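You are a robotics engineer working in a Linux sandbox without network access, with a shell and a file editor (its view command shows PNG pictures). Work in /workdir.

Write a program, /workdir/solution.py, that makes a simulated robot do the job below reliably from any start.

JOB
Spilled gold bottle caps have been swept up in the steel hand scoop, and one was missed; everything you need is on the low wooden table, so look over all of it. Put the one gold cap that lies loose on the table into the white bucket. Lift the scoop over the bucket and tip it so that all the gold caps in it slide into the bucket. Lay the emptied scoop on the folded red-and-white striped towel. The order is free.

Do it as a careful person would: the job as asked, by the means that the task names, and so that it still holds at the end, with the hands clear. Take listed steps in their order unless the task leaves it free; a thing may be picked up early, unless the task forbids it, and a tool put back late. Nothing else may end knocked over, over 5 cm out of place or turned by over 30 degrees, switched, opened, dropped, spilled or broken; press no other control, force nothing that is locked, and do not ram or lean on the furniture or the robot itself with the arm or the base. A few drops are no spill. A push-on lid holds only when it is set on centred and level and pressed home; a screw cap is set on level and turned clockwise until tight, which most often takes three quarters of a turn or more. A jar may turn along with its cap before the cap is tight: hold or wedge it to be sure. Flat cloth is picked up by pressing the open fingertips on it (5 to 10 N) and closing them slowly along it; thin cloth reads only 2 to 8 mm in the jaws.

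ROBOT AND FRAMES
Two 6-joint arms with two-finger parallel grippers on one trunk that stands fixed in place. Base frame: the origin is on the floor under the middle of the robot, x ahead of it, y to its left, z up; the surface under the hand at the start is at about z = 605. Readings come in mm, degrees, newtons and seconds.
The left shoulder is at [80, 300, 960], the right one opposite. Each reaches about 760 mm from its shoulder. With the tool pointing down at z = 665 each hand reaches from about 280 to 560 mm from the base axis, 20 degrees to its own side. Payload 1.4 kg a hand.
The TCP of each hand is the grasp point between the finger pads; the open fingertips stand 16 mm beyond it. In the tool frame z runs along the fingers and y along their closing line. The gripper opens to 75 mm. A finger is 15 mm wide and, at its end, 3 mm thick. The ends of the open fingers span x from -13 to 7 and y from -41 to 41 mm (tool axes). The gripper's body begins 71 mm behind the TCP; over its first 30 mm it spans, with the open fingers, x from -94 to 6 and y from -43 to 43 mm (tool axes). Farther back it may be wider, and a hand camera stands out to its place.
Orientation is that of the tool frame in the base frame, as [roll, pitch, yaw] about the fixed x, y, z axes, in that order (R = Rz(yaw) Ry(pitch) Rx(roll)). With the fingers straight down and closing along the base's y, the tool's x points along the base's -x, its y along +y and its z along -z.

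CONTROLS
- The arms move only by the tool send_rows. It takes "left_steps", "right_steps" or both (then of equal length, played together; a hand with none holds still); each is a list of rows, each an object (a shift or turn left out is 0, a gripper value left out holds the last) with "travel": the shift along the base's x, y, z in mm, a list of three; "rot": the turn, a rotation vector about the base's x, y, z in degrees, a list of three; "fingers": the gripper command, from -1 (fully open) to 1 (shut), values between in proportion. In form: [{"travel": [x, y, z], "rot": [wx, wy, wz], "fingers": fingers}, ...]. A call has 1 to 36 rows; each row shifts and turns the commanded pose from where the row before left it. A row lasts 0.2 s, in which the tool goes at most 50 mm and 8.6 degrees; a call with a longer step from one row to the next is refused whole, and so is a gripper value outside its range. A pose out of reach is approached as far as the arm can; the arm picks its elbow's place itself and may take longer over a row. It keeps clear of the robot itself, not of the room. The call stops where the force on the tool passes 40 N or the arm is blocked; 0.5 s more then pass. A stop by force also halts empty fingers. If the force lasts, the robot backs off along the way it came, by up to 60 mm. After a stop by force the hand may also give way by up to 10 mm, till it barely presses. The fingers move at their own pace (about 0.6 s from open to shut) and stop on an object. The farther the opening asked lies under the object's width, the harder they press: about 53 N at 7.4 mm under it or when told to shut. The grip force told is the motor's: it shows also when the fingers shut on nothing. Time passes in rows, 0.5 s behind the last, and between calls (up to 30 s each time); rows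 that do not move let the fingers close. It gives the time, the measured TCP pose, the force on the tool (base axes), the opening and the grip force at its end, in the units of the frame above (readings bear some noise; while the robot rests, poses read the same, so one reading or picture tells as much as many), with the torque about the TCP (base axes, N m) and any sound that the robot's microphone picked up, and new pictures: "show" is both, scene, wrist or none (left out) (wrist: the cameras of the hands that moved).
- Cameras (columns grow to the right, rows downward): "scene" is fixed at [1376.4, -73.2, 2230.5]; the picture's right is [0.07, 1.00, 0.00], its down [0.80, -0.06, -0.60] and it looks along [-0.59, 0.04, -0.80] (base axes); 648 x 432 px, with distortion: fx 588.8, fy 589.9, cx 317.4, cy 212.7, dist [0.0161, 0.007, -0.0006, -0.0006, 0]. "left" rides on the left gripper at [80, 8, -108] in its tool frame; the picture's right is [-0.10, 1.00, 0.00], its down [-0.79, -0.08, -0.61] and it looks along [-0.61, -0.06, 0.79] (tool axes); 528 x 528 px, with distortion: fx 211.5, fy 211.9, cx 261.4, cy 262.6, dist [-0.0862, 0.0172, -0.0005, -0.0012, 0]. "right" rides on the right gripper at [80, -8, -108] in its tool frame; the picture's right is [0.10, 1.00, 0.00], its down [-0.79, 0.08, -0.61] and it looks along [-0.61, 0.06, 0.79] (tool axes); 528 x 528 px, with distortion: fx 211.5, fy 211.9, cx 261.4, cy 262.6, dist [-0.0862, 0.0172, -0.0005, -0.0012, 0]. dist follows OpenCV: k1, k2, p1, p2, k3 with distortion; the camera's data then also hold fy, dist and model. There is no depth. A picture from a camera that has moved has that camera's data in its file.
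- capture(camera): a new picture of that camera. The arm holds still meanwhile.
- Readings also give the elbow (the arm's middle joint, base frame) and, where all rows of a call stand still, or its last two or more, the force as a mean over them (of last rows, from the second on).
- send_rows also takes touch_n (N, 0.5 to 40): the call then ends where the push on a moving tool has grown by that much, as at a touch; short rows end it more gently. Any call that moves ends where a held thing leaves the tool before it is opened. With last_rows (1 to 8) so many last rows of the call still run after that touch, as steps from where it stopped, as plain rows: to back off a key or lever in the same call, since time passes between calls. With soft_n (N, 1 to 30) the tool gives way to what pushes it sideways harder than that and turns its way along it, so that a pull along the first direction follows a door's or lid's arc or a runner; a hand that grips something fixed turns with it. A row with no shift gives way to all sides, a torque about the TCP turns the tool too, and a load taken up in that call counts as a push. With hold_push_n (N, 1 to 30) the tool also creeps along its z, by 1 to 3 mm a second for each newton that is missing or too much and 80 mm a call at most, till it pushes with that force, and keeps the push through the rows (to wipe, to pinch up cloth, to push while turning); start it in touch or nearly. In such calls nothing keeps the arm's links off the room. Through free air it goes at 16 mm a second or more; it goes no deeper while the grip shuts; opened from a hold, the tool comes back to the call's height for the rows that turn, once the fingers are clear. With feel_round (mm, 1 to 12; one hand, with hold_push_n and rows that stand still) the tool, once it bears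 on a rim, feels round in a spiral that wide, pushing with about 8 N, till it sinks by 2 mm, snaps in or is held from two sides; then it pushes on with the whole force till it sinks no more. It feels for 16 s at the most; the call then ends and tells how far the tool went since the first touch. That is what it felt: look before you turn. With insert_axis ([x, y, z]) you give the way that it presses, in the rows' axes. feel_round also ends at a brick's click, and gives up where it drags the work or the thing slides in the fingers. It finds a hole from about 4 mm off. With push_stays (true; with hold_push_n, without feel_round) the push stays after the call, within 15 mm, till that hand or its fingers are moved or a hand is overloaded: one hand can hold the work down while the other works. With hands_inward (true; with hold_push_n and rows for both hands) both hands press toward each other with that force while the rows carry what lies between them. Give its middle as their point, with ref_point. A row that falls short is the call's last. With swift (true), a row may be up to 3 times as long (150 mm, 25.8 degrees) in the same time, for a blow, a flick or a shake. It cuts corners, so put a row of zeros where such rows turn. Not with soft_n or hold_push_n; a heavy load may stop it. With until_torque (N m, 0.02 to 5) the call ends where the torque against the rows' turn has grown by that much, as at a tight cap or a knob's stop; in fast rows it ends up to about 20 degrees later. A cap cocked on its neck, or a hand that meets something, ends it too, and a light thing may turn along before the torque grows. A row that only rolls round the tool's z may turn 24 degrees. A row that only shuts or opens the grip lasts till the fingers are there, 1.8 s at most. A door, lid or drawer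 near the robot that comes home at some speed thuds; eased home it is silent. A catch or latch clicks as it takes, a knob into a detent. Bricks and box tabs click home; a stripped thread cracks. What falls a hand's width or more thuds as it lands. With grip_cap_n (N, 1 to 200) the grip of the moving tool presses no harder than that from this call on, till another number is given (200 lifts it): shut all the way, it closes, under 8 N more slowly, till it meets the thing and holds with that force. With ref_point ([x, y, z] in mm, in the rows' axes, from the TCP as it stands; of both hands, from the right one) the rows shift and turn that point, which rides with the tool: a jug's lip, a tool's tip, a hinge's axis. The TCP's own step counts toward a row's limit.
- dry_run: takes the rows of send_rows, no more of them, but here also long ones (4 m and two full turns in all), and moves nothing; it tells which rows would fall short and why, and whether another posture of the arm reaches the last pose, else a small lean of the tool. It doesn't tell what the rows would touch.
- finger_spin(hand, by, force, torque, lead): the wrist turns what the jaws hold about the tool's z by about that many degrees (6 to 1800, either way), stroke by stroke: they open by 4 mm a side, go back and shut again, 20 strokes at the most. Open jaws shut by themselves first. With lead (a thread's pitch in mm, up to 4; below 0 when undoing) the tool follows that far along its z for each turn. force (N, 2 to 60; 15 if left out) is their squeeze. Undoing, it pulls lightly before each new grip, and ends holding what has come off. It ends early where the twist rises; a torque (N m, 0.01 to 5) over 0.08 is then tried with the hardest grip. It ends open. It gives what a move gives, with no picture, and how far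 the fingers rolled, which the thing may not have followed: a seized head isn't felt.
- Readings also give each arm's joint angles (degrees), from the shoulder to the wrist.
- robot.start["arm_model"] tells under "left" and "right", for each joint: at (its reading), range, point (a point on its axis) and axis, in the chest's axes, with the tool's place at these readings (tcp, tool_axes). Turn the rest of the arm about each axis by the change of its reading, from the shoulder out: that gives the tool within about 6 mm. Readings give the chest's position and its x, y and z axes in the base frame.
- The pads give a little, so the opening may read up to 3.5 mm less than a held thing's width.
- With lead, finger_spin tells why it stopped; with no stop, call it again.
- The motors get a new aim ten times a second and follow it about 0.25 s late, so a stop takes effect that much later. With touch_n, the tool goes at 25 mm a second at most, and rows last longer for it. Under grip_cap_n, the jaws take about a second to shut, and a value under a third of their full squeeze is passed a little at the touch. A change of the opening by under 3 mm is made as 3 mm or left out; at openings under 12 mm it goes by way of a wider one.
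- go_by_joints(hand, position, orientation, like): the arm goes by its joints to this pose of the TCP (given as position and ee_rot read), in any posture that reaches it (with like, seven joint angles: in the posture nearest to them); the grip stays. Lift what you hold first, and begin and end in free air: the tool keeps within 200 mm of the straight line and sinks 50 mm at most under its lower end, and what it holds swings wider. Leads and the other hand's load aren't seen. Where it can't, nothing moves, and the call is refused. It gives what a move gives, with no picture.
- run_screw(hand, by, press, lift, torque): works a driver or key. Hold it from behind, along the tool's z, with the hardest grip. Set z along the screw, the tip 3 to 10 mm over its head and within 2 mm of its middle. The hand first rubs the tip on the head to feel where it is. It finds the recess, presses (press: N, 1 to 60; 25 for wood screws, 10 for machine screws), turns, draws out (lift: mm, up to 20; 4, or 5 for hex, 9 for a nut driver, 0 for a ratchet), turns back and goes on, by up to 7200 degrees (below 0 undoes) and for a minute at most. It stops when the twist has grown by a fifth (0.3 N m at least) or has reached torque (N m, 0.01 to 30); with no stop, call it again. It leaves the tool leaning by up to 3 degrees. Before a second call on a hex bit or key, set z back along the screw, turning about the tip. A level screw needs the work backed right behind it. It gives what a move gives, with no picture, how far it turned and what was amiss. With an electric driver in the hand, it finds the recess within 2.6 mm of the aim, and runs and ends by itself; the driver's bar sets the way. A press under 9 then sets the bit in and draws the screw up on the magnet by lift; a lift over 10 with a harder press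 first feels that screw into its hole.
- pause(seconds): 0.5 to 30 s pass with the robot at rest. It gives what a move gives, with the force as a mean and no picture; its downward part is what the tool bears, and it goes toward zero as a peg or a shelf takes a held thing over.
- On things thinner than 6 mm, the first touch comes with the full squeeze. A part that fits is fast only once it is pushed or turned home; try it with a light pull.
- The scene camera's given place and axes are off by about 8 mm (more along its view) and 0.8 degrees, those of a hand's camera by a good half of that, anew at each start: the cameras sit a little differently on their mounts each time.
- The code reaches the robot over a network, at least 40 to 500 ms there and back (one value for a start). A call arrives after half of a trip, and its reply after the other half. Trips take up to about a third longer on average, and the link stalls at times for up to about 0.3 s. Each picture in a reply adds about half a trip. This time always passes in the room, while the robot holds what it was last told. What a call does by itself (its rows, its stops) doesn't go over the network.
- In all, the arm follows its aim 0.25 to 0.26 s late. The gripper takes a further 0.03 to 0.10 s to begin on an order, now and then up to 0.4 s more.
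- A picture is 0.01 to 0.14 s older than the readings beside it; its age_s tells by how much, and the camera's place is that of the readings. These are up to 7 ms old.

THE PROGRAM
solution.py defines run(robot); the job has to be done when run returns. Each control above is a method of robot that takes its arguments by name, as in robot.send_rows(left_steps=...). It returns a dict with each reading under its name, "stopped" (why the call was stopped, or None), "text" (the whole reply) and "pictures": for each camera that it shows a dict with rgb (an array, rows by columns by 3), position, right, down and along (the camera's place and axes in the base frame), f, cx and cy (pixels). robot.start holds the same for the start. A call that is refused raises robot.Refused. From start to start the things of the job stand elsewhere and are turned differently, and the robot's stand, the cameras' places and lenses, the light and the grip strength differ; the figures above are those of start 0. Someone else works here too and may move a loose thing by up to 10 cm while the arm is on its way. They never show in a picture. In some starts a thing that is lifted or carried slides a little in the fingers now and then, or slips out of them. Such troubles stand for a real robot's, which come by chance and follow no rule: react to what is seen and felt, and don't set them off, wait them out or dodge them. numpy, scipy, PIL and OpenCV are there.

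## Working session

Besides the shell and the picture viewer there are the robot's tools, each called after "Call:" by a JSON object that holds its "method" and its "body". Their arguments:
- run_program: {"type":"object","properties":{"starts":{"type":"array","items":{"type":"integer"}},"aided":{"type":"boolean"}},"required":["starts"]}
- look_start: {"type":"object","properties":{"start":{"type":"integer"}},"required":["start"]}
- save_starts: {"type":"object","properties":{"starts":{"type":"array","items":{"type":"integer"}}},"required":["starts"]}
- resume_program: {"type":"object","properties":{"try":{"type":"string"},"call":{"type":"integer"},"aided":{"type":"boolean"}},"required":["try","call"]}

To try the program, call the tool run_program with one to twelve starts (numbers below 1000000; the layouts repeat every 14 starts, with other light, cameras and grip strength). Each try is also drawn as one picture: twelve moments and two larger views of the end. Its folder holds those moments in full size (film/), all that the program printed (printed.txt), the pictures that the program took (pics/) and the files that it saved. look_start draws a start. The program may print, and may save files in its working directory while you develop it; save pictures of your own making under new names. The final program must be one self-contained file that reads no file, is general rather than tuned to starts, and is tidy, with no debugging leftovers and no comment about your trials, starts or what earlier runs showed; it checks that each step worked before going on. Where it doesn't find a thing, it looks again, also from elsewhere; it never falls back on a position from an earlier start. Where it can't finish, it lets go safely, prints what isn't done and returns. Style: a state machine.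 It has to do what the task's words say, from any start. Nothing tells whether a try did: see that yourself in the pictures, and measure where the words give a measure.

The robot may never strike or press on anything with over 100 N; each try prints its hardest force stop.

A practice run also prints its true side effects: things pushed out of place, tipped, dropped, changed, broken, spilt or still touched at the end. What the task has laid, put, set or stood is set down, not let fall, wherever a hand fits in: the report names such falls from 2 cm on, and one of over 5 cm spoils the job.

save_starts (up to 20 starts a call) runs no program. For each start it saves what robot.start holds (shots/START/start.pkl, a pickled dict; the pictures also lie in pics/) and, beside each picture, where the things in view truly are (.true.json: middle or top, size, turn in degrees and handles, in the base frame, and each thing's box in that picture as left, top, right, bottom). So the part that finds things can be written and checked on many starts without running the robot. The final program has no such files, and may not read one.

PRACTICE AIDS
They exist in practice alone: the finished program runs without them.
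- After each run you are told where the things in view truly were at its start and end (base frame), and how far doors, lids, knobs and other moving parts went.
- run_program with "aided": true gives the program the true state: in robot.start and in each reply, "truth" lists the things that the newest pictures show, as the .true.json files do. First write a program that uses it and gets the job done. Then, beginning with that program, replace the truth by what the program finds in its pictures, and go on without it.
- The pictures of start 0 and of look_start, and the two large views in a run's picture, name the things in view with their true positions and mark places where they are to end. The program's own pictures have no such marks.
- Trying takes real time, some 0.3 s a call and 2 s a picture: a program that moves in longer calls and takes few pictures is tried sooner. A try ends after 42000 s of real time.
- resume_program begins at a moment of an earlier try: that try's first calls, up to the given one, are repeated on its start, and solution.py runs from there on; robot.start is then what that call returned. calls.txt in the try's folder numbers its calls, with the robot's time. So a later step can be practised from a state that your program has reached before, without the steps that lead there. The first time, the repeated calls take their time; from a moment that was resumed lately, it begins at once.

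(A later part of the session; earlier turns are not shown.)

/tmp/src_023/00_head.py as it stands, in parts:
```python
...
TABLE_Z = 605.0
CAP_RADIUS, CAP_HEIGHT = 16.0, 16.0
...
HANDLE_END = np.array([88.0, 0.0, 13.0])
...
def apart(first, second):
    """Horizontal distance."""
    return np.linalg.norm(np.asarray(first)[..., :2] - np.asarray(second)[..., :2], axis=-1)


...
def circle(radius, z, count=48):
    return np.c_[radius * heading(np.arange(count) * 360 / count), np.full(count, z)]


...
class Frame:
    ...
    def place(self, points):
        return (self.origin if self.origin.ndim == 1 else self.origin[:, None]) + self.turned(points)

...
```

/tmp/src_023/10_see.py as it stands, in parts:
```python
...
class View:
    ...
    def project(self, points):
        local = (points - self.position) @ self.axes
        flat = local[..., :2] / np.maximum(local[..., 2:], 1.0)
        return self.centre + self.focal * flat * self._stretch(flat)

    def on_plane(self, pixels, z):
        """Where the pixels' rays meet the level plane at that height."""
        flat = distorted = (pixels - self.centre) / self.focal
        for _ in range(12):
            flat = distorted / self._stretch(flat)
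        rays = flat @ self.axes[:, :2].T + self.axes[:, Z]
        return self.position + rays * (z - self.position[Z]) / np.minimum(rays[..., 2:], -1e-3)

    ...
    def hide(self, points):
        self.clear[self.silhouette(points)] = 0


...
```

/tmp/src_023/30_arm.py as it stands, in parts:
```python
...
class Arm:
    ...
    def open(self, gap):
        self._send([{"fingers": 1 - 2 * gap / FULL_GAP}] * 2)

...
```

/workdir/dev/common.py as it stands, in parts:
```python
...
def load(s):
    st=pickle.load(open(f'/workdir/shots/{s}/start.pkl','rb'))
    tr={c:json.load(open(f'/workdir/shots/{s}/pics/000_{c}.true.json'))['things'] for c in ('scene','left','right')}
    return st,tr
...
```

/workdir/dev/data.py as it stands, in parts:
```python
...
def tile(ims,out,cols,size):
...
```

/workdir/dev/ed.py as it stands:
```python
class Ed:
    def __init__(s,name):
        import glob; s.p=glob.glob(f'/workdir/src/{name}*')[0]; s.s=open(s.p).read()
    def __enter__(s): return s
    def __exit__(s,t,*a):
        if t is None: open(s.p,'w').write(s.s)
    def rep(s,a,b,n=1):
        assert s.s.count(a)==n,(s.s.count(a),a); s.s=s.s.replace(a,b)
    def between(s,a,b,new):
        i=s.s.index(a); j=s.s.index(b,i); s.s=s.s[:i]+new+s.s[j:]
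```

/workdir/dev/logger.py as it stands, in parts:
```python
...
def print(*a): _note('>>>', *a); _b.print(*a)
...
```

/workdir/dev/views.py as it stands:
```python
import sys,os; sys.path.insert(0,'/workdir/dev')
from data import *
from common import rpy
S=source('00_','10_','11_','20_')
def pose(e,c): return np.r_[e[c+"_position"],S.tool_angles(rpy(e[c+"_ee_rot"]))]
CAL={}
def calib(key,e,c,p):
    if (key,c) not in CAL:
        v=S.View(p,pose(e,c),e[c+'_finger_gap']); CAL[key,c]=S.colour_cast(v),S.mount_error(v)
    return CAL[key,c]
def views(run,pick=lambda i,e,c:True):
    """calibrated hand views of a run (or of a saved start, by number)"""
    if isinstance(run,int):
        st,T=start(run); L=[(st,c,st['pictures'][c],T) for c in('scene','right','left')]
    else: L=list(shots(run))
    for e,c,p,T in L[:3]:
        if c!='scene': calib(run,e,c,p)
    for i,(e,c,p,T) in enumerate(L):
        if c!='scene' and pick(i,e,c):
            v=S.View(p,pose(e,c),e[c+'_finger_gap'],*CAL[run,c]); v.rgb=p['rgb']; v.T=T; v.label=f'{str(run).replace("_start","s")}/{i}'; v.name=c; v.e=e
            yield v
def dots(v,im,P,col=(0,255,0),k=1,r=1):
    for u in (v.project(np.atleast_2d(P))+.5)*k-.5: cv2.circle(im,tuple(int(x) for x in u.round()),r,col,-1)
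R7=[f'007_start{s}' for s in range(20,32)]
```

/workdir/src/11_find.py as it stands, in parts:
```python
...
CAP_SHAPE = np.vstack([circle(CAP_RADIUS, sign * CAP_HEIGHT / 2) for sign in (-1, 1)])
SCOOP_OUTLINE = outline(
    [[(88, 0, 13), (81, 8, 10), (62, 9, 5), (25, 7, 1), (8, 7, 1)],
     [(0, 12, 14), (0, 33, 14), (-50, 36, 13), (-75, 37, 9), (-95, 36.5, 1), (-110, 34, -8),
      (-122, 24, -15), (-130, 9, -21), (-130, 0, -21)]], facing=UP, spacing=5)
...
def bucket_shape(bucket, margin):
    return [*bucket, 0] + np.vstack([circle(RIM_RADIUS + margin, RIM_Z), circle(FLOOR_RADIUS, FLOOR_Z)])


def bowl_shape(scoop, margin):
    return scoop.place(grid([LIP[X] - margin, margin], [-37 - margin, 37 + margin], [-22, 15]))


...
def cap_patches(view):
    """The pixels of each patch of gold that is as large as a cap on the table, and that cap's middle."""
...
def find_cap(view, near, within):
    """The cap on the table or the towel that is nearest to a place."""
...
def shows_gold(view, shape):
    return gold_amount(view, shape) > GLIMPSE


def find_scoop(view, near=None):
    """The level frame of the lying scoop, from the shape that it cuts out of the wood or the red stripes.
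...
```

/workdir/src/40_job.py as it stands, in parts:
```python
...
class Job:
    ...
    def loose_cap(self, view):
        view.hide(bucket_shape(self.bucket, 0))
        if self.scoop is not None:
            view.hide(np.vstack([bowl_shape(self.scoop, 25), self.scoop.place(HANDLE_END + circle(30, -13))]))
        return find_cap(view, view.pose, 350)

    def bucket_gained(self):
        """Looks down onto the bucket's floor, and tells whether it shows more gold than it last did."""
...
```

```bash
cd /workdir && grep -n "capture\|find_scoop\|find_cap\|>>>" runs/030_start169/trace.txt | cut -c1-170 | sed -n 95,150p; cat dev/data.py; cat dev/common.py | head -50; cat dev/ctx; cat dev/drills.py
```

```text
265:      find_cap None
267:#181 capture right pic65 survey>look_for
268:      find_cap None
271:#184 capture left pic66 survey>look_for
272:      find_cap None
275:#187 capture right pic67 survey>look_for
276:      find_cap None
279:#190 capture left pic68 survey>look_for
280:      find_cap None
283:#193 capture right pic69 survey>look_for
284:      find_cap None
286:#195 capture left pic70 survey>look_for
287:      find_cap None
289:#197 capture right pic71 survey>look_for
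290:      find_cap None
292:#199 capture left pic72 survey>look_for
293:      find_cap None
295:#201 capture right pic73 pick_scoop>post_watcher
298:#203 capture left pic74 pick_scoop>measure_bucket
302:#206 capture right pic75 pick_scoop>measure_towel>approach>follow_bucket
305:#208 capture right pic76 pick_scoop>measure_towel>approach>follow_bucket
307:#209 capture left pic77 pick_scoop>measure_towel>approach
312:#213 capture right pic78 pick_scoop>approach>follow_bucket
315:#215 capture right pic79 pick_scoop>approach>follow_bucket
317:#216 capture left pic80 pick_scoop>approach
318:      find_scoop (array([488.4, 217.4, 626.9]), array([-3.2,  0. ,  0. ]))
320:#218 capture right pic81 pick_scoop>approach>follow_bucket
322:#219 capture left pic82 pick_scoop>approach
323:      find_scoop (array([486.6, 219.6, 627.6]), array([-3.1,  0. ,  0. ]))
325:#221 capture left pic83 pick_scoop>approach
326:      find_scoop (array([484. , 218.1, 626.5]), array([-3.6,  0. ,  0. ]))
334:#229 capture left pic84 pick_scoop>grasp
335:      find_scoop (array([482.1, 217.7, 627.6]), array([-4.1,  0. ,  0. ]))
338:>>> POUR: stopped in row 7 (left hand): the held thing left the tool
343:#236 capture left pic85 survey>search>look_for
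347:#238 capture left pic86 survey>look_for
348:      find_scoop (array([515.9, 200.9, 634. ]), array([-1.1,  0. ,  0. ]))
351:#241 capture right pic87 survey>look_for
352:      find_cap None
353:#242 capture left pic88 survey>look_for
354:      find_cap None
356:#244 capture right pic89 survey>look_for
357:      find_cap Cap(middle=array([348.8, 193.4, 621. ]), axis=np.int64(20))
359:#246 capture right pic90 pick_cap>post_watcher
362:#248 capture left pic91 pick_cap>measure_bucket
366:#251 capture right pic92 pick_cap>approach>follow_bucket
369:#253 capture right pic93 pick_cap>approach>follow_bucket
371:#254 capture left pic94 pick_cap>approach
372:      find_cap Cap(middle=array([392.4, 191.5, 621. ]), axis=np.int64(80))
374:#256 capture right pic95 pick_cap>approach>follow_bucket
376:#257 capture left pic96 pick_cap>approach
377:      find_cap Cap(middle=array([384. , 199.1, 621. ]), axis=np.int64(150))
379:#259 capture right pic97 pick_cap>approach>follow_bucket
381:#260 capture left pic98 pick_cap>approach
382:      find_cap None
383:>>> PICK_CAP: the cap is no longer there
import pickle,glob,sys,numpy as np,cv2,json,types
np.set_printoptions(precision=2,suppress=True,linewidth=220)
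def source(*names):
    m=types.ModuleType('sol'); sys.modules['sol']=m
    for f in sorted(glob.glob('/workdir/src/*.py')):
        if not names or any(n in f for n in names): exec(compile(open(f).read(),f,'exec'),m.__dict__)
    return m
def shots(run):
    """(entry, camera name, picture, truth so far) for each picture of a run"""
    d=glob.glob('/workdir/runs/'+run+'*')[0] if not run.startswith('/') else run
    T={}
    for e in pickle.load(open(d+'/log.pkl','rb')):
        if e.get('truth'):
            T=dict(T)
            for t in e['truth']: T[t['name'].split()[-1]]=t
            T['caps']=[t['centre'] for t in e['truth'] if t['name']=='spare screw cap']
        for c,p in e['pictures'].items():
            yield e,c,{**p,'rgb':cv2.imdecode(p['rgb'],1)},T
def start(s):
    st=pickle.load(open(f'/workdir/shots/{s}/start.pkl','rb')); T={'caps':[]}
    for c in ('scene','left','right'):
        for t in json.load(open(f'/workdir/shots/{s}/pics/000_{c}.true.json'))['things']:
            T[t['name'].split()[-1]]=t
            if t['name']=='spare screw cap' and t['centre'] not in T['caps']: T['caps'].append(t['centre'])
    return st,T
def tile(ims,out,cols,size):
    rows=(len(ims)+cols-1)//cols; W=np.zeros((rows*size,cols*size,3),np.uint8)
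    for i,(lab,im) in enumerate(ims):
        im=np.clip(im,0,255).astype(np.uint8)
        if im.ndim==2: im=np.dstack([im]*3)
        k=size/max(im.shape[:2]); im=cv2.resize(im,None,fx=k,fy=k,interpolation=cv2.INTER_AREA if k<1 else cv2.INTER_CUBIC)[:size,:size].copy()
        cv2.putText(im,str(lab),(2,12),0,0.42,(255,0,255),1,cv2.LINE_AA)
        W[(i//cols)*size:(i//cols)*size+im.shape[0],(i%cols)*size:(i%cols)*size+im.shape[1]]=im
    cv2.imwrite(out,W[...,::-1])
import json,pickle,numpy as np,cv2
from scipy.spatial.transform import Rotation as Rot
from scipy.optimize import least_squares
np.set_printoptions(precision=1,suppress=True,linewidth=200)
def load(s):
    st=pickle.load(open(f'/workdir/shots/{s}/start.pkl','rb'))
    tr={c:json.load(open(f'/workdir/shots/{s}/pics/000_{c}.true.json'))['things'] for c in ('scene','left','right')}
    return st,tr
class Cam:
    def __init__(s,p):
        s.p=np.array(p['position'],float)
        R=np.array([p['right'],p['down'],p['along']],float).T
        u,_,v=np.linalg.svd(R); s.R=u@v
        s.K=np.array([[p['f'],0,p['cx']],[0,p.get('fy',p['f']),p['cy']],[0,0,1.]])
        s.d=np.array(p.get('dist',np.zeros(5)),float); s.rgb=p.get('rgb')
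    def moved(s,x):
        import copy
        c=copy.copy(s); c.p=s.p+x[:3]; c.R=Rot.from_rotvec(np.radians(x[3:6])).as_matrix()@s.R; return c
    def proj(s,P):
        q=(np.atleast_2d(P)-s.p)@s.R
        x,y=q[:,0]/q[:,2],q[:,1]/q[:,2]; r=x*x+y*y; k1,k2,p1,p2,k3=s.d
        g=1+k1*r+k2*r*r+k3*r**3
        u=x*g+2*p1*x*y+p2*(r+2*x*x); v=y*g+p1*(r+2*y*y)+2*p2*x*y
        o=np.c_[u*s.K[0,0]+s.K[0,2],v*s.K[1,1]+s.K[1,2]]
        o[q[:,2]<=1]=-1e4
        return o
    def ray(s,uv):
        n=cv2.undistortPointsIter(np.array(uv,float).reshape(-1,1,2),s.K,s.d,None,None,(3,50,1e-9)).reshape(-1,2)
        return np.c_[n,np.ones(len(n))]@s.R.T
    def on(s,uv,z):
        r=s.ray(uv); return s.p+r*((z-s.p[2])/r[:,2:])
def rpy(a): return Rot.from_euler('xyz',a,degrees=True).as_matrix()
#!/bin/bash
# ctx RUN PATTERN BEFORE [AFTER] [COUNT]
/workdir/dev/pr $1 400 | sed "s/'//g; s/, (\[/ [/; s/ , / /g; s/, / /g; s/pick_scoop>/ps>/; s/pick_cap>/pc>/; s/grasp>approach/g>a/; s/capture //; s/find_//" | grep -v follow_bucket | grep -B$3 -A${4:-0} -m${5:-1} -- "$2" | cut -c1-${W:-170}

_CAPS = np.array([[353.0, -267.0], [444.0, -321.0], [389.0, -207.0], [365.0, -329.0], [501.0, -229.0], [437.0, -258.0], [348.0, -255.0], [395.0, -201.0], [317.0, -263.0], [417.0, -272.0], [523.0, -227.0], [363.0, -215.0], [530.0, -283.0], [449.0, -345.0]])
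def _once(name, act, after=False):
    f = getattr(Job, name)
    def g(job):
        setattr(Job, name, f); r = f(job) if after else None
        _note('>>> drill', name); act(job); return r or f(job)
    setattr(Job, name, g)
def _fumble(job):
    job.arm._send([{"fingers": 1.0}] * 3, grip_cap_n=1); job.arm.open(45); job.arm.grip(20); raise Setback("dropped")
def _drop(height, dx=0, dy=0, yaw=0, pitch=0):
    def act(job):
        a = job.arm; a.move([raised(a.aim, height), raised(a.aim, height) + [dx, dy, 0, yaw, pitch, 0]], 100); _fumble(job)
    return act
def _drop_over_towel(level):
    def act(job):
        a = job.arm; a.retreat(100); p = job.planner(a); s = p.shaft(p.lay(job.towel)); job.travel(a, s[-1]); a.way_out = s; a.move(s[level:][::-1]); _fumble(job)
    return act
def _turn_scoop(job):
    a = job.arm; p = a.aim.copy(); q = p + [-60, 40, 3, 92, -p[4], 0]; a.move([raised(p, 50), raised(q, 50), q], 100); job.release(50); a.way_out = [raised(q, 150), raised(q, 305) - [30,0,0,0,0,0]]
    f = Planner.handle_grasp
    def g(s, scoop):
        if job.scoop is not None and apart(job.scoop.origin, job.towel) < 80: return f(s, scoop)
        return f(s, scoop.moved(np.array([0, 0, 0, 0, 0, 180.])))
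    Planner.handle_grasp = g; raise Setback("turned")
def _cap_near(d):
    def act(job):
        a = job.arm; v = a.pose[:2] - job.bucket; t = np.r_[job.bucket + d * v / np.linalg.norm(v), 614]
        p = job.planner(a); s = p.shaft(p.cap_grasp(Cap(t))); job.travel(a, s[-1]); a.move(s[::-1], 100); a.way_out = s; job.release(42); raise Setback("moved cap")
    return act
def _drag_bucket(shift):
    def act(job):
        a = job.arm; u = np.array(shift) / np.linalg.norm(shift); p = np.r_[job.bucket + 85 * u, 935, bearing(u) + 90, 0, 0]
        p[YAW] = crossing(p[YAW], 0); pl = np.array([0, 0, 0, 10, 35, 25]); p = job.planner(a).eased(p + [*shift, 0, 0, 0, 0], p, p + [*shift, 0, 0, 0, 0] - pl, p + [*shift, 0, 0, 0, 0] + pl) - [*shift, 0, 0, 0, 0]
        a.grip(10); job.travel(a, p); q = raised(p, -85); r = q + [*(shift + 38 * u), 0, 0, 0, 0]; a.move([q, r, r - [*(15 * u), 0, 0, 0, 0], raised(r, 90) - [*(25 * u), 0, 0, 0, 0]], 60); a.open(62); raise Setback("moved bucket")
    return act
def _prelude(log):
    c = min((t['centre'] for t in log.start['truth'] if t['name'] == 'spare screw cap'), key=lambda c: c[1])
    d = _DRILLS.get(int(apart(_CAPS, c).argmin()))
    if d: _once(*d)
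def _cap_at(x, y):
    def act(job):
        a = job.arm; p = job.planner(a); s = p.shaft(p.cap_grasp(Cap(np.array([x, y, 614.])))); job.travel(a, s[-1]); a.move(s[::-1], 100); a.way_out = s; job.release(42); raise Setback("moved cap")
    return act
_DRILLS = {0: ('pour', _drop(70, pitch=35)), 1: ('pour', _drop(110)), 2: ('pour', _drop_over_towel(2)), 3: ('put_cap', _cap_near(135)),
           4: ('pour', _drop(50, yaw=60, dy=30, pitch=25)), 5: ('pour', _turn_scoop), 6: ('put_cap', _cap_at(353, -105)), 7: ('pour', _drop(60, pitch=40)),
           8: ('put_cap', _drop(120)), 9: ('pour', _drop(70, pitch=35)), 10: ('pour', _drop(80, pitch=35, yaw=25)), 11: ('pour', _drop_over_towel(3))}
```

```bash
cd /workdir && cat > /tmp/v169.py <<'E'
import sys; sys.path.insert(0,'/workdir/dev')
from views import *
ims=[]
for v in views('030_start169',lambda i,e,c:i in (86,89,94,96,98,88)):
    im=v.rgb.copy()
    sc=S.find_scoop(v)
    if sc is not None:
        dots(v,im,sc.place(S.SCOOP_OUTLINE[0]),r=0); print(v.label,v.pose,sc.origin)
    dots(v,im,np.array(v.T['caps'],float),(255,0,0),r=1)
    ims.append((v.label,im))
tile(ims,'/tmp/v169.png',3,528)
E
python /tmp/v169.py
```

```text
030s169/86 [440.3  62.5 962.8 -31.6  15.5  -0.2] [516.3 200.2 634.4]
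030s169/88 [332.  329.2 959.3   0.3   4.8   0.4] [481.  200.6 627.7]
030s169/89 [439.8 -63.6 961.1  31.   14.8  -0. ] [464.3 208.4 627.6]
030s169/94 [349.9 191.4 769.5  19.8   0.7  -0.1] [491.6 193.3 627.5]
030s169/96 [394.2 194.8 767.9 -99.5   0.2   0.5] [493.5 187.  627.4]
```

View /tmp/v169.png

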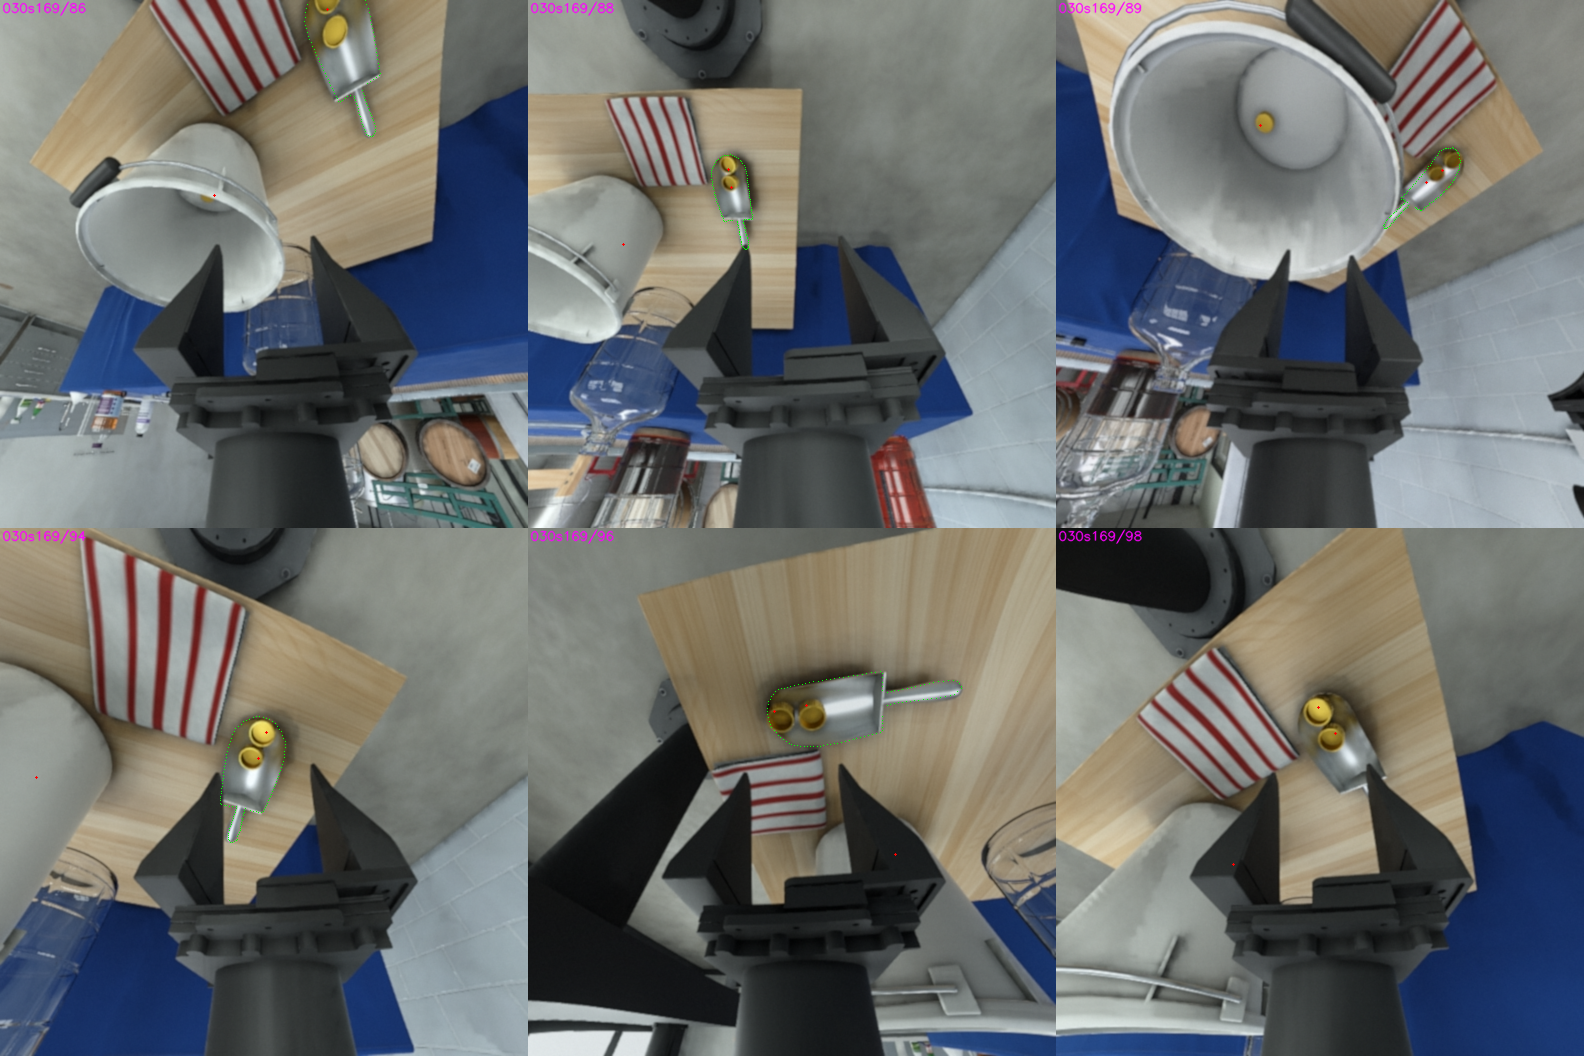

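```bash
cd /workdir && for r in runs/0[23][0-9]_*; do [ -f $r/trace.txt ] && grep -B3 "cap is no longer there" $r/trace.txt | grep capture | sed "s|^|$r |" | head -3; done
```

```text
runs/022_start127 #29 capture right pic12 pick_cap>grasp
runs/030_start168 #19 capture right pic11 pick_cap>approach
runs/030_start169 #122 capture left pic45 pick_cap>grasp
runs/030_start169 #260 capture left pic98 pick_cap>approach
runs/030_start169 #282 capture left pic108 pick_cap>approach
```

```bash
cd /workdir && cat > /tmp/v169.py <<'E'
import sys; sys.path.insert(0,'/workdir/dev')
from views import *
ims=[];ms=[]
for r,k in (('022_start127',(12,)),('030_start168',(11,)),('030_start169',(45,98))):
  for v in views(r,lambda i,e,c:i in k):
    im=v.rgb.copy()
    print(v.label,v.pose,v.T['caps'],[m for p,m in S.cap_patches(v)])
    ims.append((v.label,im[120:380,130:390])); ms.append((v.label,(v.gold*200+(1-v.clear)*50)[120:380,130:390]))
tile(ims+ms,'/tmp/v169.png',4,390)
E
python /tmp/v169.py
```

```text
022s127/12 [ 441.7 -319.2  619.7  -32.5   -0.6    0.1] [[540.0, -311.0, 613.0], [450.0, 208.0, 622.0], [414.0, 209.0, 621.0]] []
030s168/11 [ 353.7 -268.3  658.8    5.3    0.2   -0.1] [[412.0, -191.0, 613.0], [500.0, 258.0, 622.0], [464.0, 259.0, 621.0]] []
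030s169/45 [333.8 220.6 620.2 -16.8  -0.5   0.2] [[531.0, -139.0, 617.0], [393.0, 218.0, 620.0], [334.0, 222.0, 613.0]] []
030s169/98 [381.8 199.2 767.4 -30.5   0.3   0.1] [[531.0, -139.0, 617.0], [375.0, 202.0, 619.0], [413.0, 200.0, 621.0]] []
```

View /tmp/v169.png

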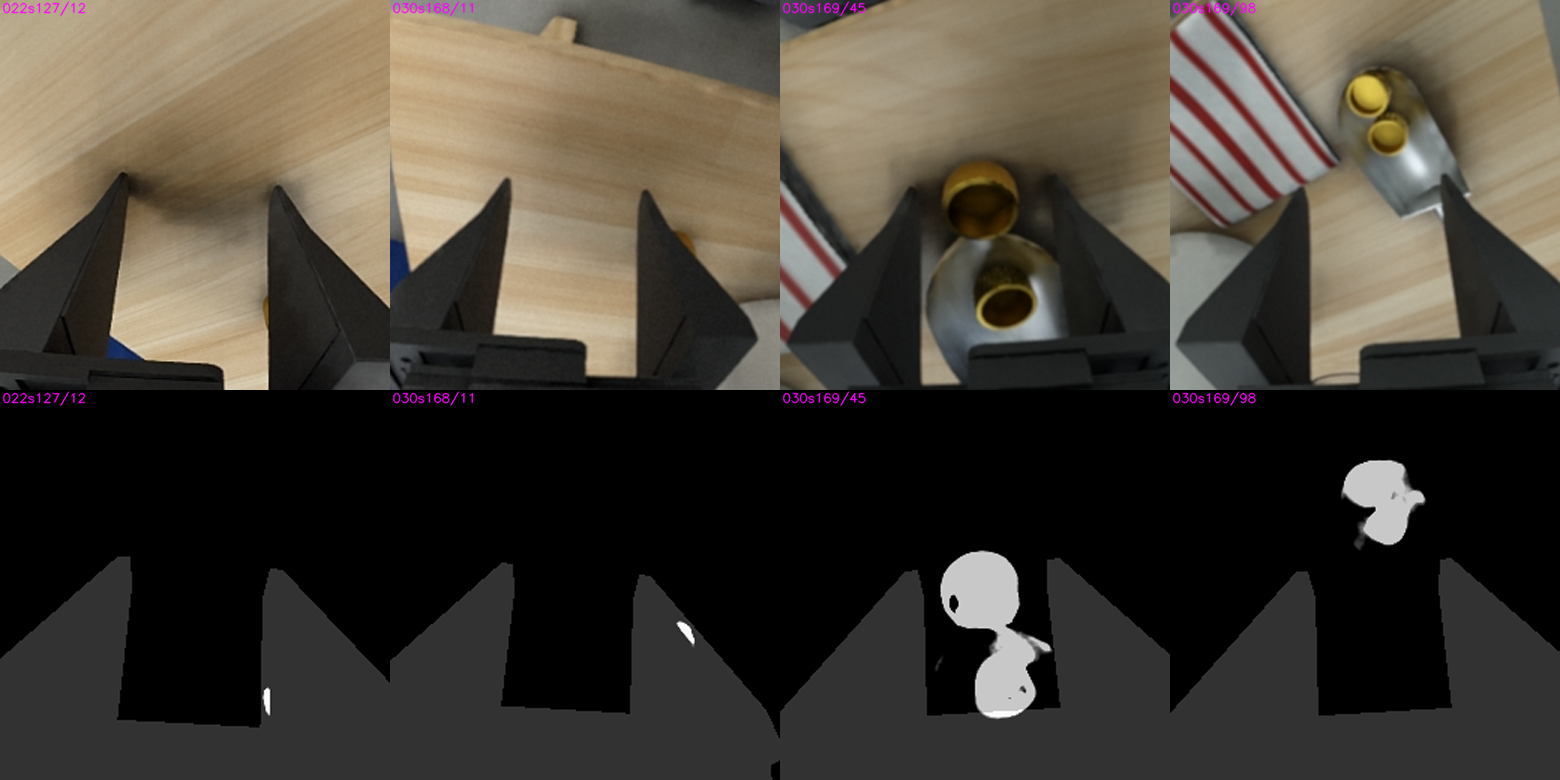

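```bash
cd /workdir && rm -rf /tmp/src_030 && cp -r src /tmp/src_030 && cat > /tmp/e1.py <<'E'
import sys; sys.path.insert(0,'/workdir/dev')
from ed import Ed
with Ed('10') as e:
    e.rep('''    def sample(self, points, *maps):''','''    def scale(self, point):
        """Pixels to the millimetre at a point."""
        return self.focal[X] / np.linalg.norm(point - self.position)

    def sample(self, points, *maps):''')
with Ed('11') as e:
    e.between('def cap_patches(view):','def find_cap(','''def gold_patches(view):
    """The pixels of each patch of gold; two caps that run together in the picture are parted."""
    gold = ndimage.binary_opening(view.gold > 0.5, np.ones((3, 3)))
    depths = ndimage.distance_transform_edt(ndimage.binary_fill_holes(gold))
    labels, _ = ndimage.label(gold)
    for index, box in enumerate(ndimage.find_objects(labels), 1):
        pixels = np.argwhere(labels[box] == index)[:, ::-1] + [box[1].start, box[0].start]
        depth = depths[box][labels[box] == index]
        first = pixels[depth.argmax()]
        radius = max(CAP_RADIUS * view.scale(view.on_plane(first, TABLE_Z + CAP_HEIGHT)), depth.max())
        depth[apart(pixels, first) < 1.6 * radius] = 0
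        second = pixels[depth.argmax()]
        if depth.max() < 0.6 * radius:
            yield pixels
        else:
            for own, other in (first, second), (second, first):
                yield pixels[apart(pixels, own) < np.minimum(apart(pixels, other), 1.3 * radius)]


def cap_patches(view):
    """The pixels of each patch of gold that is as large as a cap on the table, and that cap's middle."""
    def hull(pixels):
        return cv2.moments(cv2.convexHull(np.float32(view.on_plane(pixels, z)[:, :2])))

    z = TABLE_Z + CAP_HEIGHT / 2
    for pixels in gold_patches(view):
        seen = hull(pixels)
        if len(pixels) >= 30 and seen["m00"] > 0 and view.clear[pixels[:, Y], pixels[:, X]].mean() > 0.3:
            middle = np.array([seen["m10"] / seen["m00"], seen["m01"] / seen["m00"], z])
            steep = apart(middle, view.position) < 4 * (view.position[Z] - z)
            if steep and 0.38 < hull(view.project(middle + CAP_SHAPE))["m00"] / seen["m00"] < 2.4:
                yield pixels, middle


''')
    e.rep('''    radius = CAP_RADIUS * view.focal[X] / np.linalg.norm(shape.mean(0) - view.position)
    gold = cv2.morphologyEx(np.uint8(view.gold * view.clear > 0.5), cv2.MORPH_OPEN, np.ones((3, 3)))
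''','''    radius = CAP_RADIUS * view.scale(shape.mean(0))
    gold = ndimage.binary_opening(view.gold * view.clear > 0.5, np.ones((3, 3)))
''')
with Ed('40') as e:
    e.between('    def loose_cap(self, view):','    def bucket_gained','''    def loose_cap(self, view):
        """A cap that is neither in the bucket nor in the scoop, where this view itself has the scoop."""
        view.hide(bucket_shape(self.bucket, 0))
        if self.scoop is not None and shows_gold(view, bowl_shape(self.scoop, 120)):
            for scoop in self.scoop, find_scoop(view, near=self.scoop) or self.scoop:
                view.hide(np.vstack([bowl_shape(scoop, 20), scoop.place(HANDLE_END + circle(30, -13))]))
        return find_cap(view, view.pose, 350)

''')
    e.rep('''        self.setbacks["cap"] += 1
        arm = self.arm
''','''        self.setbacks["scoop"] += 1
        arm = self.arm
''')
    e.rep('''        self.maybe_spilled |= not self.bucket_gained()
''','''        self.maybe_spilled |= not self.bucket_gained()
        self.setbacks["cap"] //= 2
''')
E
python /tmp/e1.py && cat > /tmp/reg.py <<'E'
import sys,types,time; sys.path.insert(0,'/workdir/dev')
from views import *
O=types.ModuleType('old'); sys.modules['old']=O
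for f in sorted(glob.glob('/tmp/src_030/[012]*.py')): exec(compile(open(f).read(),f,'exec'),O.__dict__)
ims=[];n=0
for r in sorted(glob.glob('/workdir/runs/030_*')+glob.glob('/workdir/runs/029_*')+glob.glob('/workdir/runs/021_*')):
  if not os.path.exists(r+'/log.pkl'): continue
  for v in views(r.split('/')[-1],lambda i,e,c:e['tag'].endswith(('pick_cap>approach','pick_cap>grasp','survey>look_for'))):
    a=np.array([m for p,m in O.cap_patches(v)]); b=np.array([m for p,m in S.cap_patches(v)]); n+=1
    if a.shape!=b.shape or (len(a) and abs(a-b).max()>1):
        T=np.array(v.T['caps']).reshape(-1,3)
        f=lambda x,y:[(tuple(m[:2].round().astype(int).tolist()),int(S.apart(T,m).min()) if len(T) else -1) for m in x if not len(y) or S.apart(y,m).min()>1]
        print(v.label,v.e['tag'][-14:],'old',f(a,b),'new',f(b,a))
print(n)
E
timeout 550 python /tmp/reg.py > /tmp/reg.txt; wc -l /tmp/reg.txt; grep -v look_for /tmp/reg.txt | head -40; grep look_for /tmp/reg.txt | head -40; tail -1 /tmp/reg.txt
```

```text
189 /tmp/reg.txt
029s154/10 k_cap>approach old [((503, 275), 17)] new [((482, 275), 23), ((520, 275), 25)]
029s155/119 pick_cap>grasp old [((365, 196), 12)] new []
030s168/10 k_cap>approach old [((507, 271), 14)] new [((485, 270), 18), ((523, 270), 25)]
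030s169/45 pick_cap>grasp old [] new [((337, 219), 3), ((397, 209), 9)]
030s169/94 k_cap>approach old [((397, 192), 17)] new [((379, 195), 7), ((416, 190), 10)]
030s169/98 k_cap>approach old [] new [((384, 203), 8), ((417, 193), 8)]
030s169/108 k_cap>approach old [] new [((378, 196), 6), ((414, 188), 12)]
030s169/118 k_cap>approach old [((397, 192), 18)] new [((379, 195), 7), ((416, 190), 10)]
030s169/122 k_cap>approach old [] new [((383, 202), 7), ((417, 194), 7)]
030s169/132 k_cap>approach old [] new [((378, 196), 6), ((415, 189), 11)]
030s169/142 k_cap>approach old [] new [((378, 196), 6), ((414, 189), 11)]
030s169/152 k_cap>approach old [((397, 192), 17)] new [((378, 196), 7), ((416, 190), 10)]
030s169/156 k_cap>approach old [] new [((384, 202), 8), ((418, 193), 8)]
030s169/166 k_cap>approach old [] new [((378, 196), 7), ((416, 190), 10)]
030s169/176 k_cap>approach old [((397, 192), 18)] new [((379, 196), 7), ((417, 190), 10)]
030s169/180 k_cap>approach old [] new [((386, 205), 11), ((418, 193), 8)]
557
021s103/4 urvey>look_for old [] new [((509, 248), 13), ((550, 251), 50)]
021s103/5 urvey>look_for old [((490, 272), 17)] new [((471, 272), 14), ((506, 270), 13)]
021s103/16 urvey>look_for old [] new [((546, 252), 46), ((506, 249), 11)]
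021s103/17 urvey>look_for old [((492, 271), 15)] new [((472, 271), 14), ((508, 269), 13)]
021s103/18 urvey>look_for old [] new [((546, 250), 47), ((506, 247), 12)]
021s103/33 urvey>look_for old [((550, 187), 48)] new [((548, 203), 49), ((554, 168), 53)]
021s103/34 urvey>look_for old [((501, 211), 4)] new [((501, 226), 9), ((503, 186), 4)]
021s103/35 urvey>look_for old [((550, 187), 47)] new [((548, 204), 48), ((553, 169), 52)]
021s103/86 urvey>look_for old [((404, 61), 53)] new [((399, 47), 54), ((410, 78), 54)]
021s108/5 urvey>look_for old [((569, 260), 19)] new [((550, 256), 2), ((585, 260), 35)]
021s108/6 urvey>look_for old [((506, 286), 27)] new [((524, 238), 22), ((492, 246), 25)]
021s108/7 urvey>look_for old [((569, 260), 19)] new [((586, 260), 36), ((550, 256), 2)]
021s108/20 urvey>look_for old [] new [((525, 248), 15), ((558, 262), 9)]
021s108/21 urvey>look_for old [((570, 260), 20)] new [((588, 261), 38), ((550, 255), 2)]
021s108/22 urvey>look_for old [] new [((525, 238), 23), ((492, 246), 25), ((525, -318), 293), ((529, -363), 334)]
021s108/23 urvey>look_for old [((570, 259), 19)] new [((588, 260), 37), ((549, 256), 2)]
021s108/24 urvey>look_for old [] new [((526, 248), 16), ((560, 261), 10), ((561, -329), 294), ((560, -281), 248)]
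021s108/39 urvey>look_for old [((490, 212), 17)] new [((476, 205), 9), ((506, 220), 9), ((558, -289), 255), ((557, -233), 203)]
021s108/41 urvey>look_for old [((490, 212), 17)] new [((476, 204), 9), ((505, 220), 8), ((550, -205), 179), ((554, -252), 221)]
021s108/42 urvey>look_for old [((514, 258), 34)] new [((523, 259), 39), ((494, 251), 25)]
021s108/43 urvey>look_for old [((525, -327), 301)] new [((530, -355), 326), ((521, -307), 284)]
021s108/45 urvey>look_for old [] new [((452, 210), 17), ((482, 225), 17)]
021s108/49 urvey>look_for old [((483, 205), 15)] new [((468, 197), 15), ((498, 212), 15)]
021s108/71 urvey>look_for old [((568, -346), 273)] new []
021s113/4 urvey>look_for old [] new [((446, 200), 8), ((410, 203), 7)]
021s113/5 urvey>look_for old [((394, 230), 29)] new [((377, 229), 41), ((409, 229), 20)]
021s113/16 urvey>look_for old [((429, 201), 16)] new [((445, 199), 9), ((409, 204), 7)]
021s113/18 urvey>look_for old [((429, 202), 16)] new [((445, 200), 9), ((409, 204), 7)]
021s85/4 urvey>look_for old [] new [((445, 201), 8), ((409, 204), 6)]
021s85/5 urvey>look_for old [((395, 225), 24)] new [((378, 224), 39), ((410, 225), 16)]
021s85/16 urvey>look_for old [] new [((447, 202), 6), ((409, 206), 5)]
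021s85/17 urvey>look_for old [((394, 225), 25)] new [((378, 223), 38), ((409, 225), 16)]
021s85/18 urvey>look_for old [] new [((446, 202), 7), ((409, 205), 6)]
021s85/35 urvey>look_for old [((386, 220), 8)] new [((371, 219), 7), ((404, 222), 6)]
021s85/36 urvey>look_for old [((352, 234), 30)] new [((334, 231), 45), ((364, 236), 22)]
021s85/37 urvey>look_for old [((386, 220), 8)] new [((371, 218), 7), ((404, 221), 6)]
021s85/38 urvey>look_for old [((369, 215), 9)] new [((353, 211), 25), ((385, 217), 6)]
021s85/40 urvey>look_for old [((360, 228), 20)] new [((343, 225), 35), ((376, 229), 11)]
021s85/45 urvey>look_for old [] new [((371, 227), 11), ((402, 229), 9)]
021s89/4 urvey>look_for old [] new [((539, 252), 39), ((501, 249), 9)]
557
```

```bash
cd /workdir && grep -E ', (1[0-9][0-9]|[2-9][0-9][0-9]|[7-9][0-9]|-1)\)[],]+( \(\(| new|$)' /tmp/reg.txt | cut -c1-220 | head -40; cat > /tmp/v169.py <<'E'
import sys; sys.path.insert(0,'/workdir/dev')
from views import *
ims=[];ms=[]
for r,k in (('021_start108',(22,43,71)),('029_start155',(119,))):
  for v in views(r,lambda i,e,c:i in k):
    im=v.rgb.copy()
    print(v.label,v.pose,v.T['caps'],[m for p,m in S.cap_patches(v)],CAL[r,v.name])
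    ims.append((v.label,im)); ms.append((v.label,(v.gold*200+(1-v.clear)*50)))
tile(ims+ms,'/tmp/v169.png',4,390)
E
python /tmp/v169.py
```

```text
021s108/22 urvey>look_for old [] new [((525, 238), 23), ((492, 246), 25), ((525, -318), 293), ((529, -363), 334)]
021s108/24 urvey>look_for old [] new [((526, 248), 16), ((560, 261), 10), ((561, -329), 294), ((560, -281), 248)]
021s108/39 urvey>look_for old [((490, 212), 17)] new [((476, 205), 9), ((506, 220), 9), ((558, -289), 255), ((557, -233), 203)]
021s108/41 urvey>look_for old [((490, 212), 17)] new [((476, 204), 9), ((505, 220), 8), ((550, -205), 179), ((554, -252), 221)]
021s108/43 urvey>look_for old [((525, -327), 301)] new [((530, -355), 326), ((521, -307), 284)]
021s108/71 urvey>look_for old [((568, -346), 273)] new []
029s158/18 urvey>look_for old [((425, -297), 243)] new [((468, 257), 17), ((430, 258), 15), ((422, -313), 259), ((429, -275), 222)]
021s108/22 [440.   61.9 961.2 -31.6  15.2  -0.1] [[625.0, -42.0, 617.0], [550.0, 258.0, 622.0], [514.0, 259.0, 621.0]] [array([507.2, 285.8, 613. ]), array([525.1, 238. , 613. ]), array([492.1, 245.6, 613. ]), array([ 524.9, -317.8,  613. ]), array([ 528.6, -362.8,  613. ])] (array([ 0., -0.]), array([-4.5,  1.5,  3.6]))
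021s108/43 [440.1  62.4 961.5 -31.5  15.4  -0.1] [[625.0, -42.0, 617.0], [500.0, 227.0, 622.0], [470.0, 212.0, 619.0]] [array([ 530. , -354.6,  613. ]), array([ 521.4, -307.2,  613. ])] (array([ 0., -0.]), array([-4.5,  1.5,  3.6]))
021s108/71 [332.4 329.  957.2   0.2   5.2  -0. ] [[625.0, -42.0, 617.0], [534.0, -47.0, 617.0], [573.0, -73.0, 617.0]] [] (array([ 0., -0.]), array([-4.5,  1.5,  3.6]))
029s155/119 [273.7 280.3 619.8 -32.4  -0.4  -0.1] [[530.0, -140.0, 617.0], [274.0, 280.0, 613.0], [371.0, 206.0, 622.0]] [array([274.8, 277.5, 613. ])] (array([-0.,  0.]), array([-7.5, -0. , 13. ]))
```

View /tmp/v169.png

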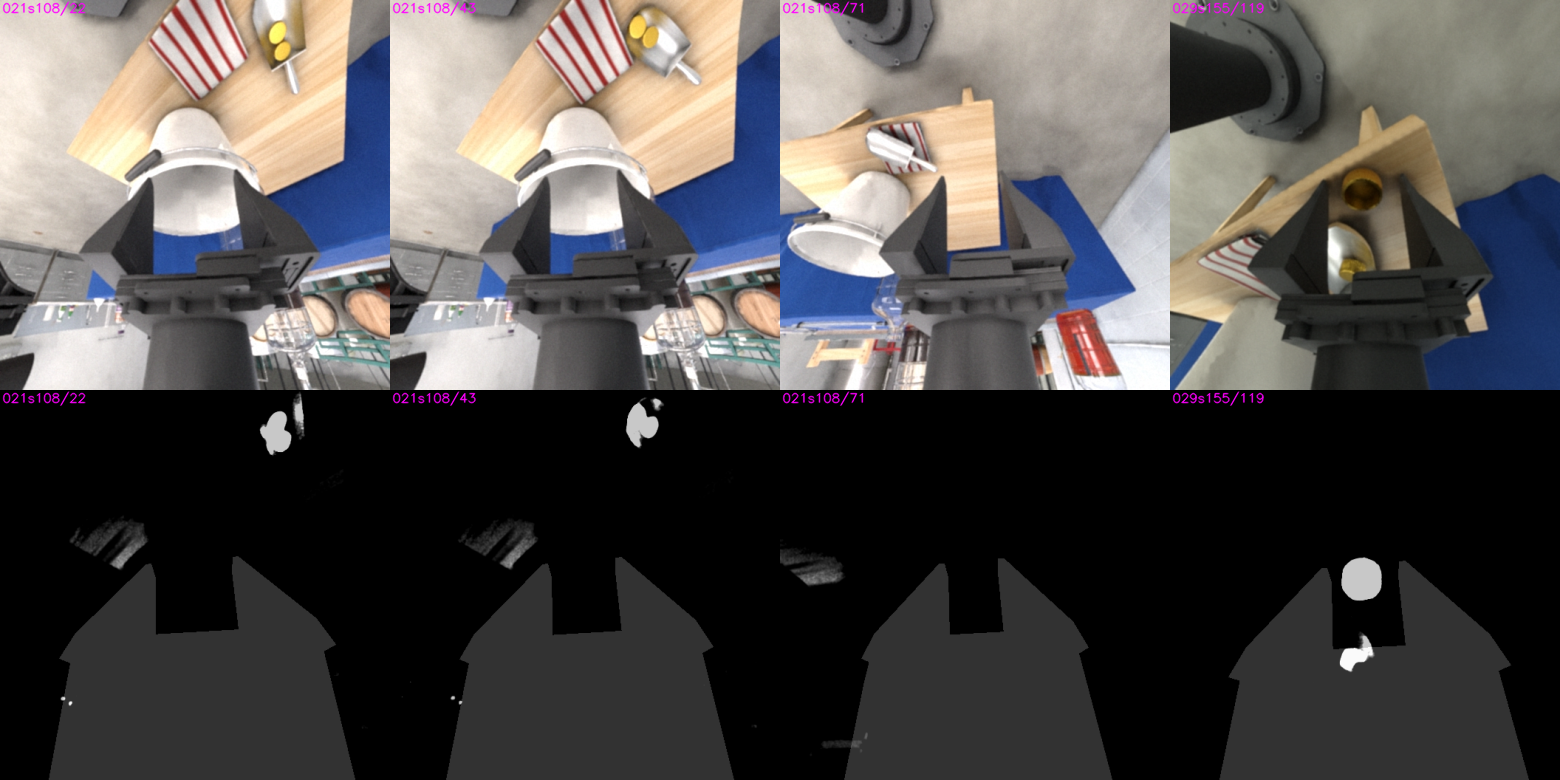

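```bash
cd /workdir && cat > /tmp/reg2.py <<'E'
import sys,types,time; sys.path.insert(0,'/workdir/dev')
from views import *
from multiprocessing import Pool
def one(r):
  out=[]
  try:
    for v in views(r,lambda i,e,c:isinstance(r,int) or e['tag'].endswith(('pick_cap>approach','pick_cap>grasp','survey>look_for'))):
      T=np.array(v.T['caps']).reshape(-1,3)
      for p,m in S.cap_patches(v):
        out.append((v.label,*m[:2],S.apart(T,m).min() if len(T) else -1,len(p),v.gold[p[:,1],p[:,0]].mean(),np.percentile(v.tint[p[:,1],p[:,0],1],75),S.apart(m,v.pose)))
  except Exception as x: print(r,repr(x)[:80])
  return out
R=[r.split('/')[-1] for r in sorted(glob.glob('/workdir/runs/0[23]*')+glob.glob('/workdir/runs/01[5-9]*')) if os.path.exists(r+'/log.pkl')]+sorted(int(s) for s in os.listdir('/workdir/shots'))
with Pool(2) as P: A=sum(P.map(one,R,1),[])
pickle.dump(A,open('/tmp/reg2.pkl','wb'))
print(len(R),len(A))
for a in sorted(A,key=lambda a:a[5])[:45]: print(a[0],np.array(a[1:]))
E
timeout 570 python /tmp/reg2.py
```

```text
128 2237
029s158/18 [ 429.2 -275.3  222.1  150.     0.6    0.3  613.4]
029s158/18 [ 421.9 -313.3  259.3  214.     0.6    0.2  649.8]
021s108/43 [ 521.4 -307.2  284.7  111.     0.6    0.3  378.5]
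021s108/24 [ 559.8 -281.4  248.1  153.     0.6    0.3  651.7]
021s108/43 [ 530.  -354.6  326.7  124.     0.6    0.3  426.6]
021s108/22 [ 524.9 -317.8  293.4  149.     0.6    0.3  389. ]
021s108/39 [ 556.8 -233.3  203.1  178.     0.6    0.3  605.8]
021s108/22 [ 528.6 -362.8  335.   124.     0.6    0.3  433.9]
021s108/24 [ 560.9 -329.   294.1  160.     0.7    0.3  696.9]
021s108/39 [ 558.3 -288.6  255.4  189.     0.7    0.3  658. ]
021s108/41 [ 554.1 -252.1  221.7  162.     0.8    0.3  622.8]
021s108/41 [ 550.3 -204.8  179.1  172.     0.8    0.3  577.5]
44/2 [460.3 341.9  35.5 130.    0.9   0.5  72.5]
021s108/22 [507.2 285.8  27.7 318.    0.9   0.6 233.8]
029s155/41 [439.8 222.8  13.8 154.    0.9   0.6 143.1]
029s155/102 [475.6 252.7  70.5 418.    0.9   0.6 123. ]
020s94/35 [455.4 233.   35.2 344.    0.9   0.6 171.1]
027s192/23 [543.7 259.7   6.5  89.    0.9   0.9 627.9]
015s85/55 [298.8 193.   43.8 301.    0.9   0.6 140.9]
020s86/17 [462.5 285.7  25.5  95.    0.9   0.8 630.3]
020s90/4 [425.6 248.4  15.7 317.    0.9   0.9 126.3]
020s84/92 [441.1 312.4  51.  161.    0.9   0.6 212.2]
030s170/17 [448.9 281.9  26.1  82.    0.9   0.8 623.3]
11/2 [506.  251.8   8.6 433.    0.9   0.8 117.3]
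020s84/37 [454.7 276.7  17.3  93.    0.9   0.8 619.9]
015s86/20 [461.4 285.7  25.  102.    0.9   0.8 629.9]
015s85/53 [298.3 193.   44.2 290.    0.9   0.6 140.9]
015s88/5 [439.9 236.8  23.5  86.    1.    0.8 577.8]
015s87/26 [408.3 244.2  15.9 347.    1.    0.9 118.5]
021s108/23 [549.2 255.9   2.2 105.    1.    0.9 625.9]
020s86/41 [500.  291.8  13.4 225.    1.    0.5  66.1]
020s84/39 [448.1 299.   31.3 143.    1.    0.9 360.2]
029s155/62 [413.8 238.6  24.6 206.    1.    1.  303.1]
020s92/27 [430.7 284.1  30.1  97.    1.    0.8 622.7]
022s125/17 [461.6 290.7  34.7 196.    1.    0.9 634.4]
029s155/93 [497.6 197.6  34.7 393.    1.    0.9 150.6]
021s89/31 [540.9 204.3  40.3 163.    1.    0.4 245.7]
020s86/31 [517.2 291.5  30.4 209.    1.    0.9 191.4]
51/1 [521.6 223.4  26.5 133.    1.    0.9 538.8]
020s88/57 [460.3 264.3  16.3 282.    1.    0.9 144.5]
022s129/18 [406.5 245.1  15.8 274.    1.    0.8 115.1]
015s85/102 [508.  -28.5  20.  110.    1.    0.9 206.7]
030s166/18 [447.2 240.3  25.1 316.    1.    0.9 147.7]
015s89/79 [512.1 262.9  38.6  91.    1.    0.8 192.5]
030s174/20 [421.7 266.6  10.9 103.    1.    0.8 603.1]
```

```bash
cd /workdir && python - <<'E'
import pickle,numpy as np
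np.set_printoptions(precision=2,suppress=True,linewidth=200)
A=pickle.load(open('/tmp/reg2.pkl','rb'))
B=[a for a in A if (a[3]>80 or a[3]<0) and a[5]>0.83 and a[7]<360]
print(len(B))
for a in B[:25]: print(a[0],np.array(a[1:]))
print('--')
for a in sorted(A,key=lambda a:a[6])[:22]: print(a[0],np.array(a[1:]))
E
cat > /tmp/e1.py <<'E'
import sys; sys.path.insert(0,'/workdir/dev')
from ed import Ed
with Ed('11') as e:
    e.rep('''        seen = hull(pixels)
        if len(pixels) >= 30 and seen["m00"] > 0 and view.clear[pixels[:, Y], pixels[:, X]].mean() > 0.3:
''','''        seen = hull(pixels)
        sight, strength = (each[pixels[:, Y], pixels[:, X]].mean() for each in (view.clear, view.gold))
        if len(pixels) >= 30 and seen["m00"] > 0 and sight > 0.3 and strength > 0.85:
''')
E
python /tmp/e1.py
```

```text
0
--
029s158/18 [ 421.92 -313.29  259.29  214.      0.59    0.25  649.83]
029s158/18 [ 429.22 -275.33  222.07  150.      0.57    0.25  613.42]
021s108/22 [ 528.62 -362.83  334.99  124.      0.63    0.26  433.87]
021s108/43 [ 529.99 -354.63  326.75  124.      0.62    0.27  426.6 ]
021s108/43 [ 521.44 -307.24  284.74  111.      0.59    0.27  378.48]
021s108/22 [ 524.88 -317.78  293.39  149.      0.62    0.27  389.05]
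021s108/41 [ 554.06 -252.06  221.72  162.      0.79    0.28  622.8 ]
021s108/24 [ 560.88 -329.    294.08  160.      0.65    0.28  696.86]
021s108/39 [ 558.29 -288.56  255.42  189.      0.68    0.28  658.  ]
021s108/24 [ 559.84 -281.38  248.09  153.      0.61    0.28  651.69]
021s108/41 [ 550.33 -204.84  179.14  172.      0.8     0.29  577.52]
021s108/39 [ 556.78 -233.25  203.06  178.      0.63    0.29  605.82]
021s89/31 [540.88 204.33  40.27 163.     0.96   0.41 245.66]
021s89/33 [540.37 204.23  39.83 164.     0.97   0.41 245.31]
021s103/33 [548.37 203.32  49.04 188.     0.97   0.48 252.41]
021s103/35 [547.9  203.87  48.44 181.     0.97   0.48 251.9 ]
16/2 [425.65 309.14  11.65 385.     0.97   0.5   27.64]
021s108/41 [476.15 204.36   9.81 235.     0.98   0.52 191.49]
020s84/92 [434.58 271.81  15.35 328.     0.98   0.52 174.95]
020s86/41 [499.99 291.75  13.39 225.     0.95   0.53  66.08]
020s94/39 [487.4  194.92  19.23 594.     0.98   0.53 125.46]
021s108/39 [476.38 204.89   9.56 237.     0.98   0.53 190.75]
```

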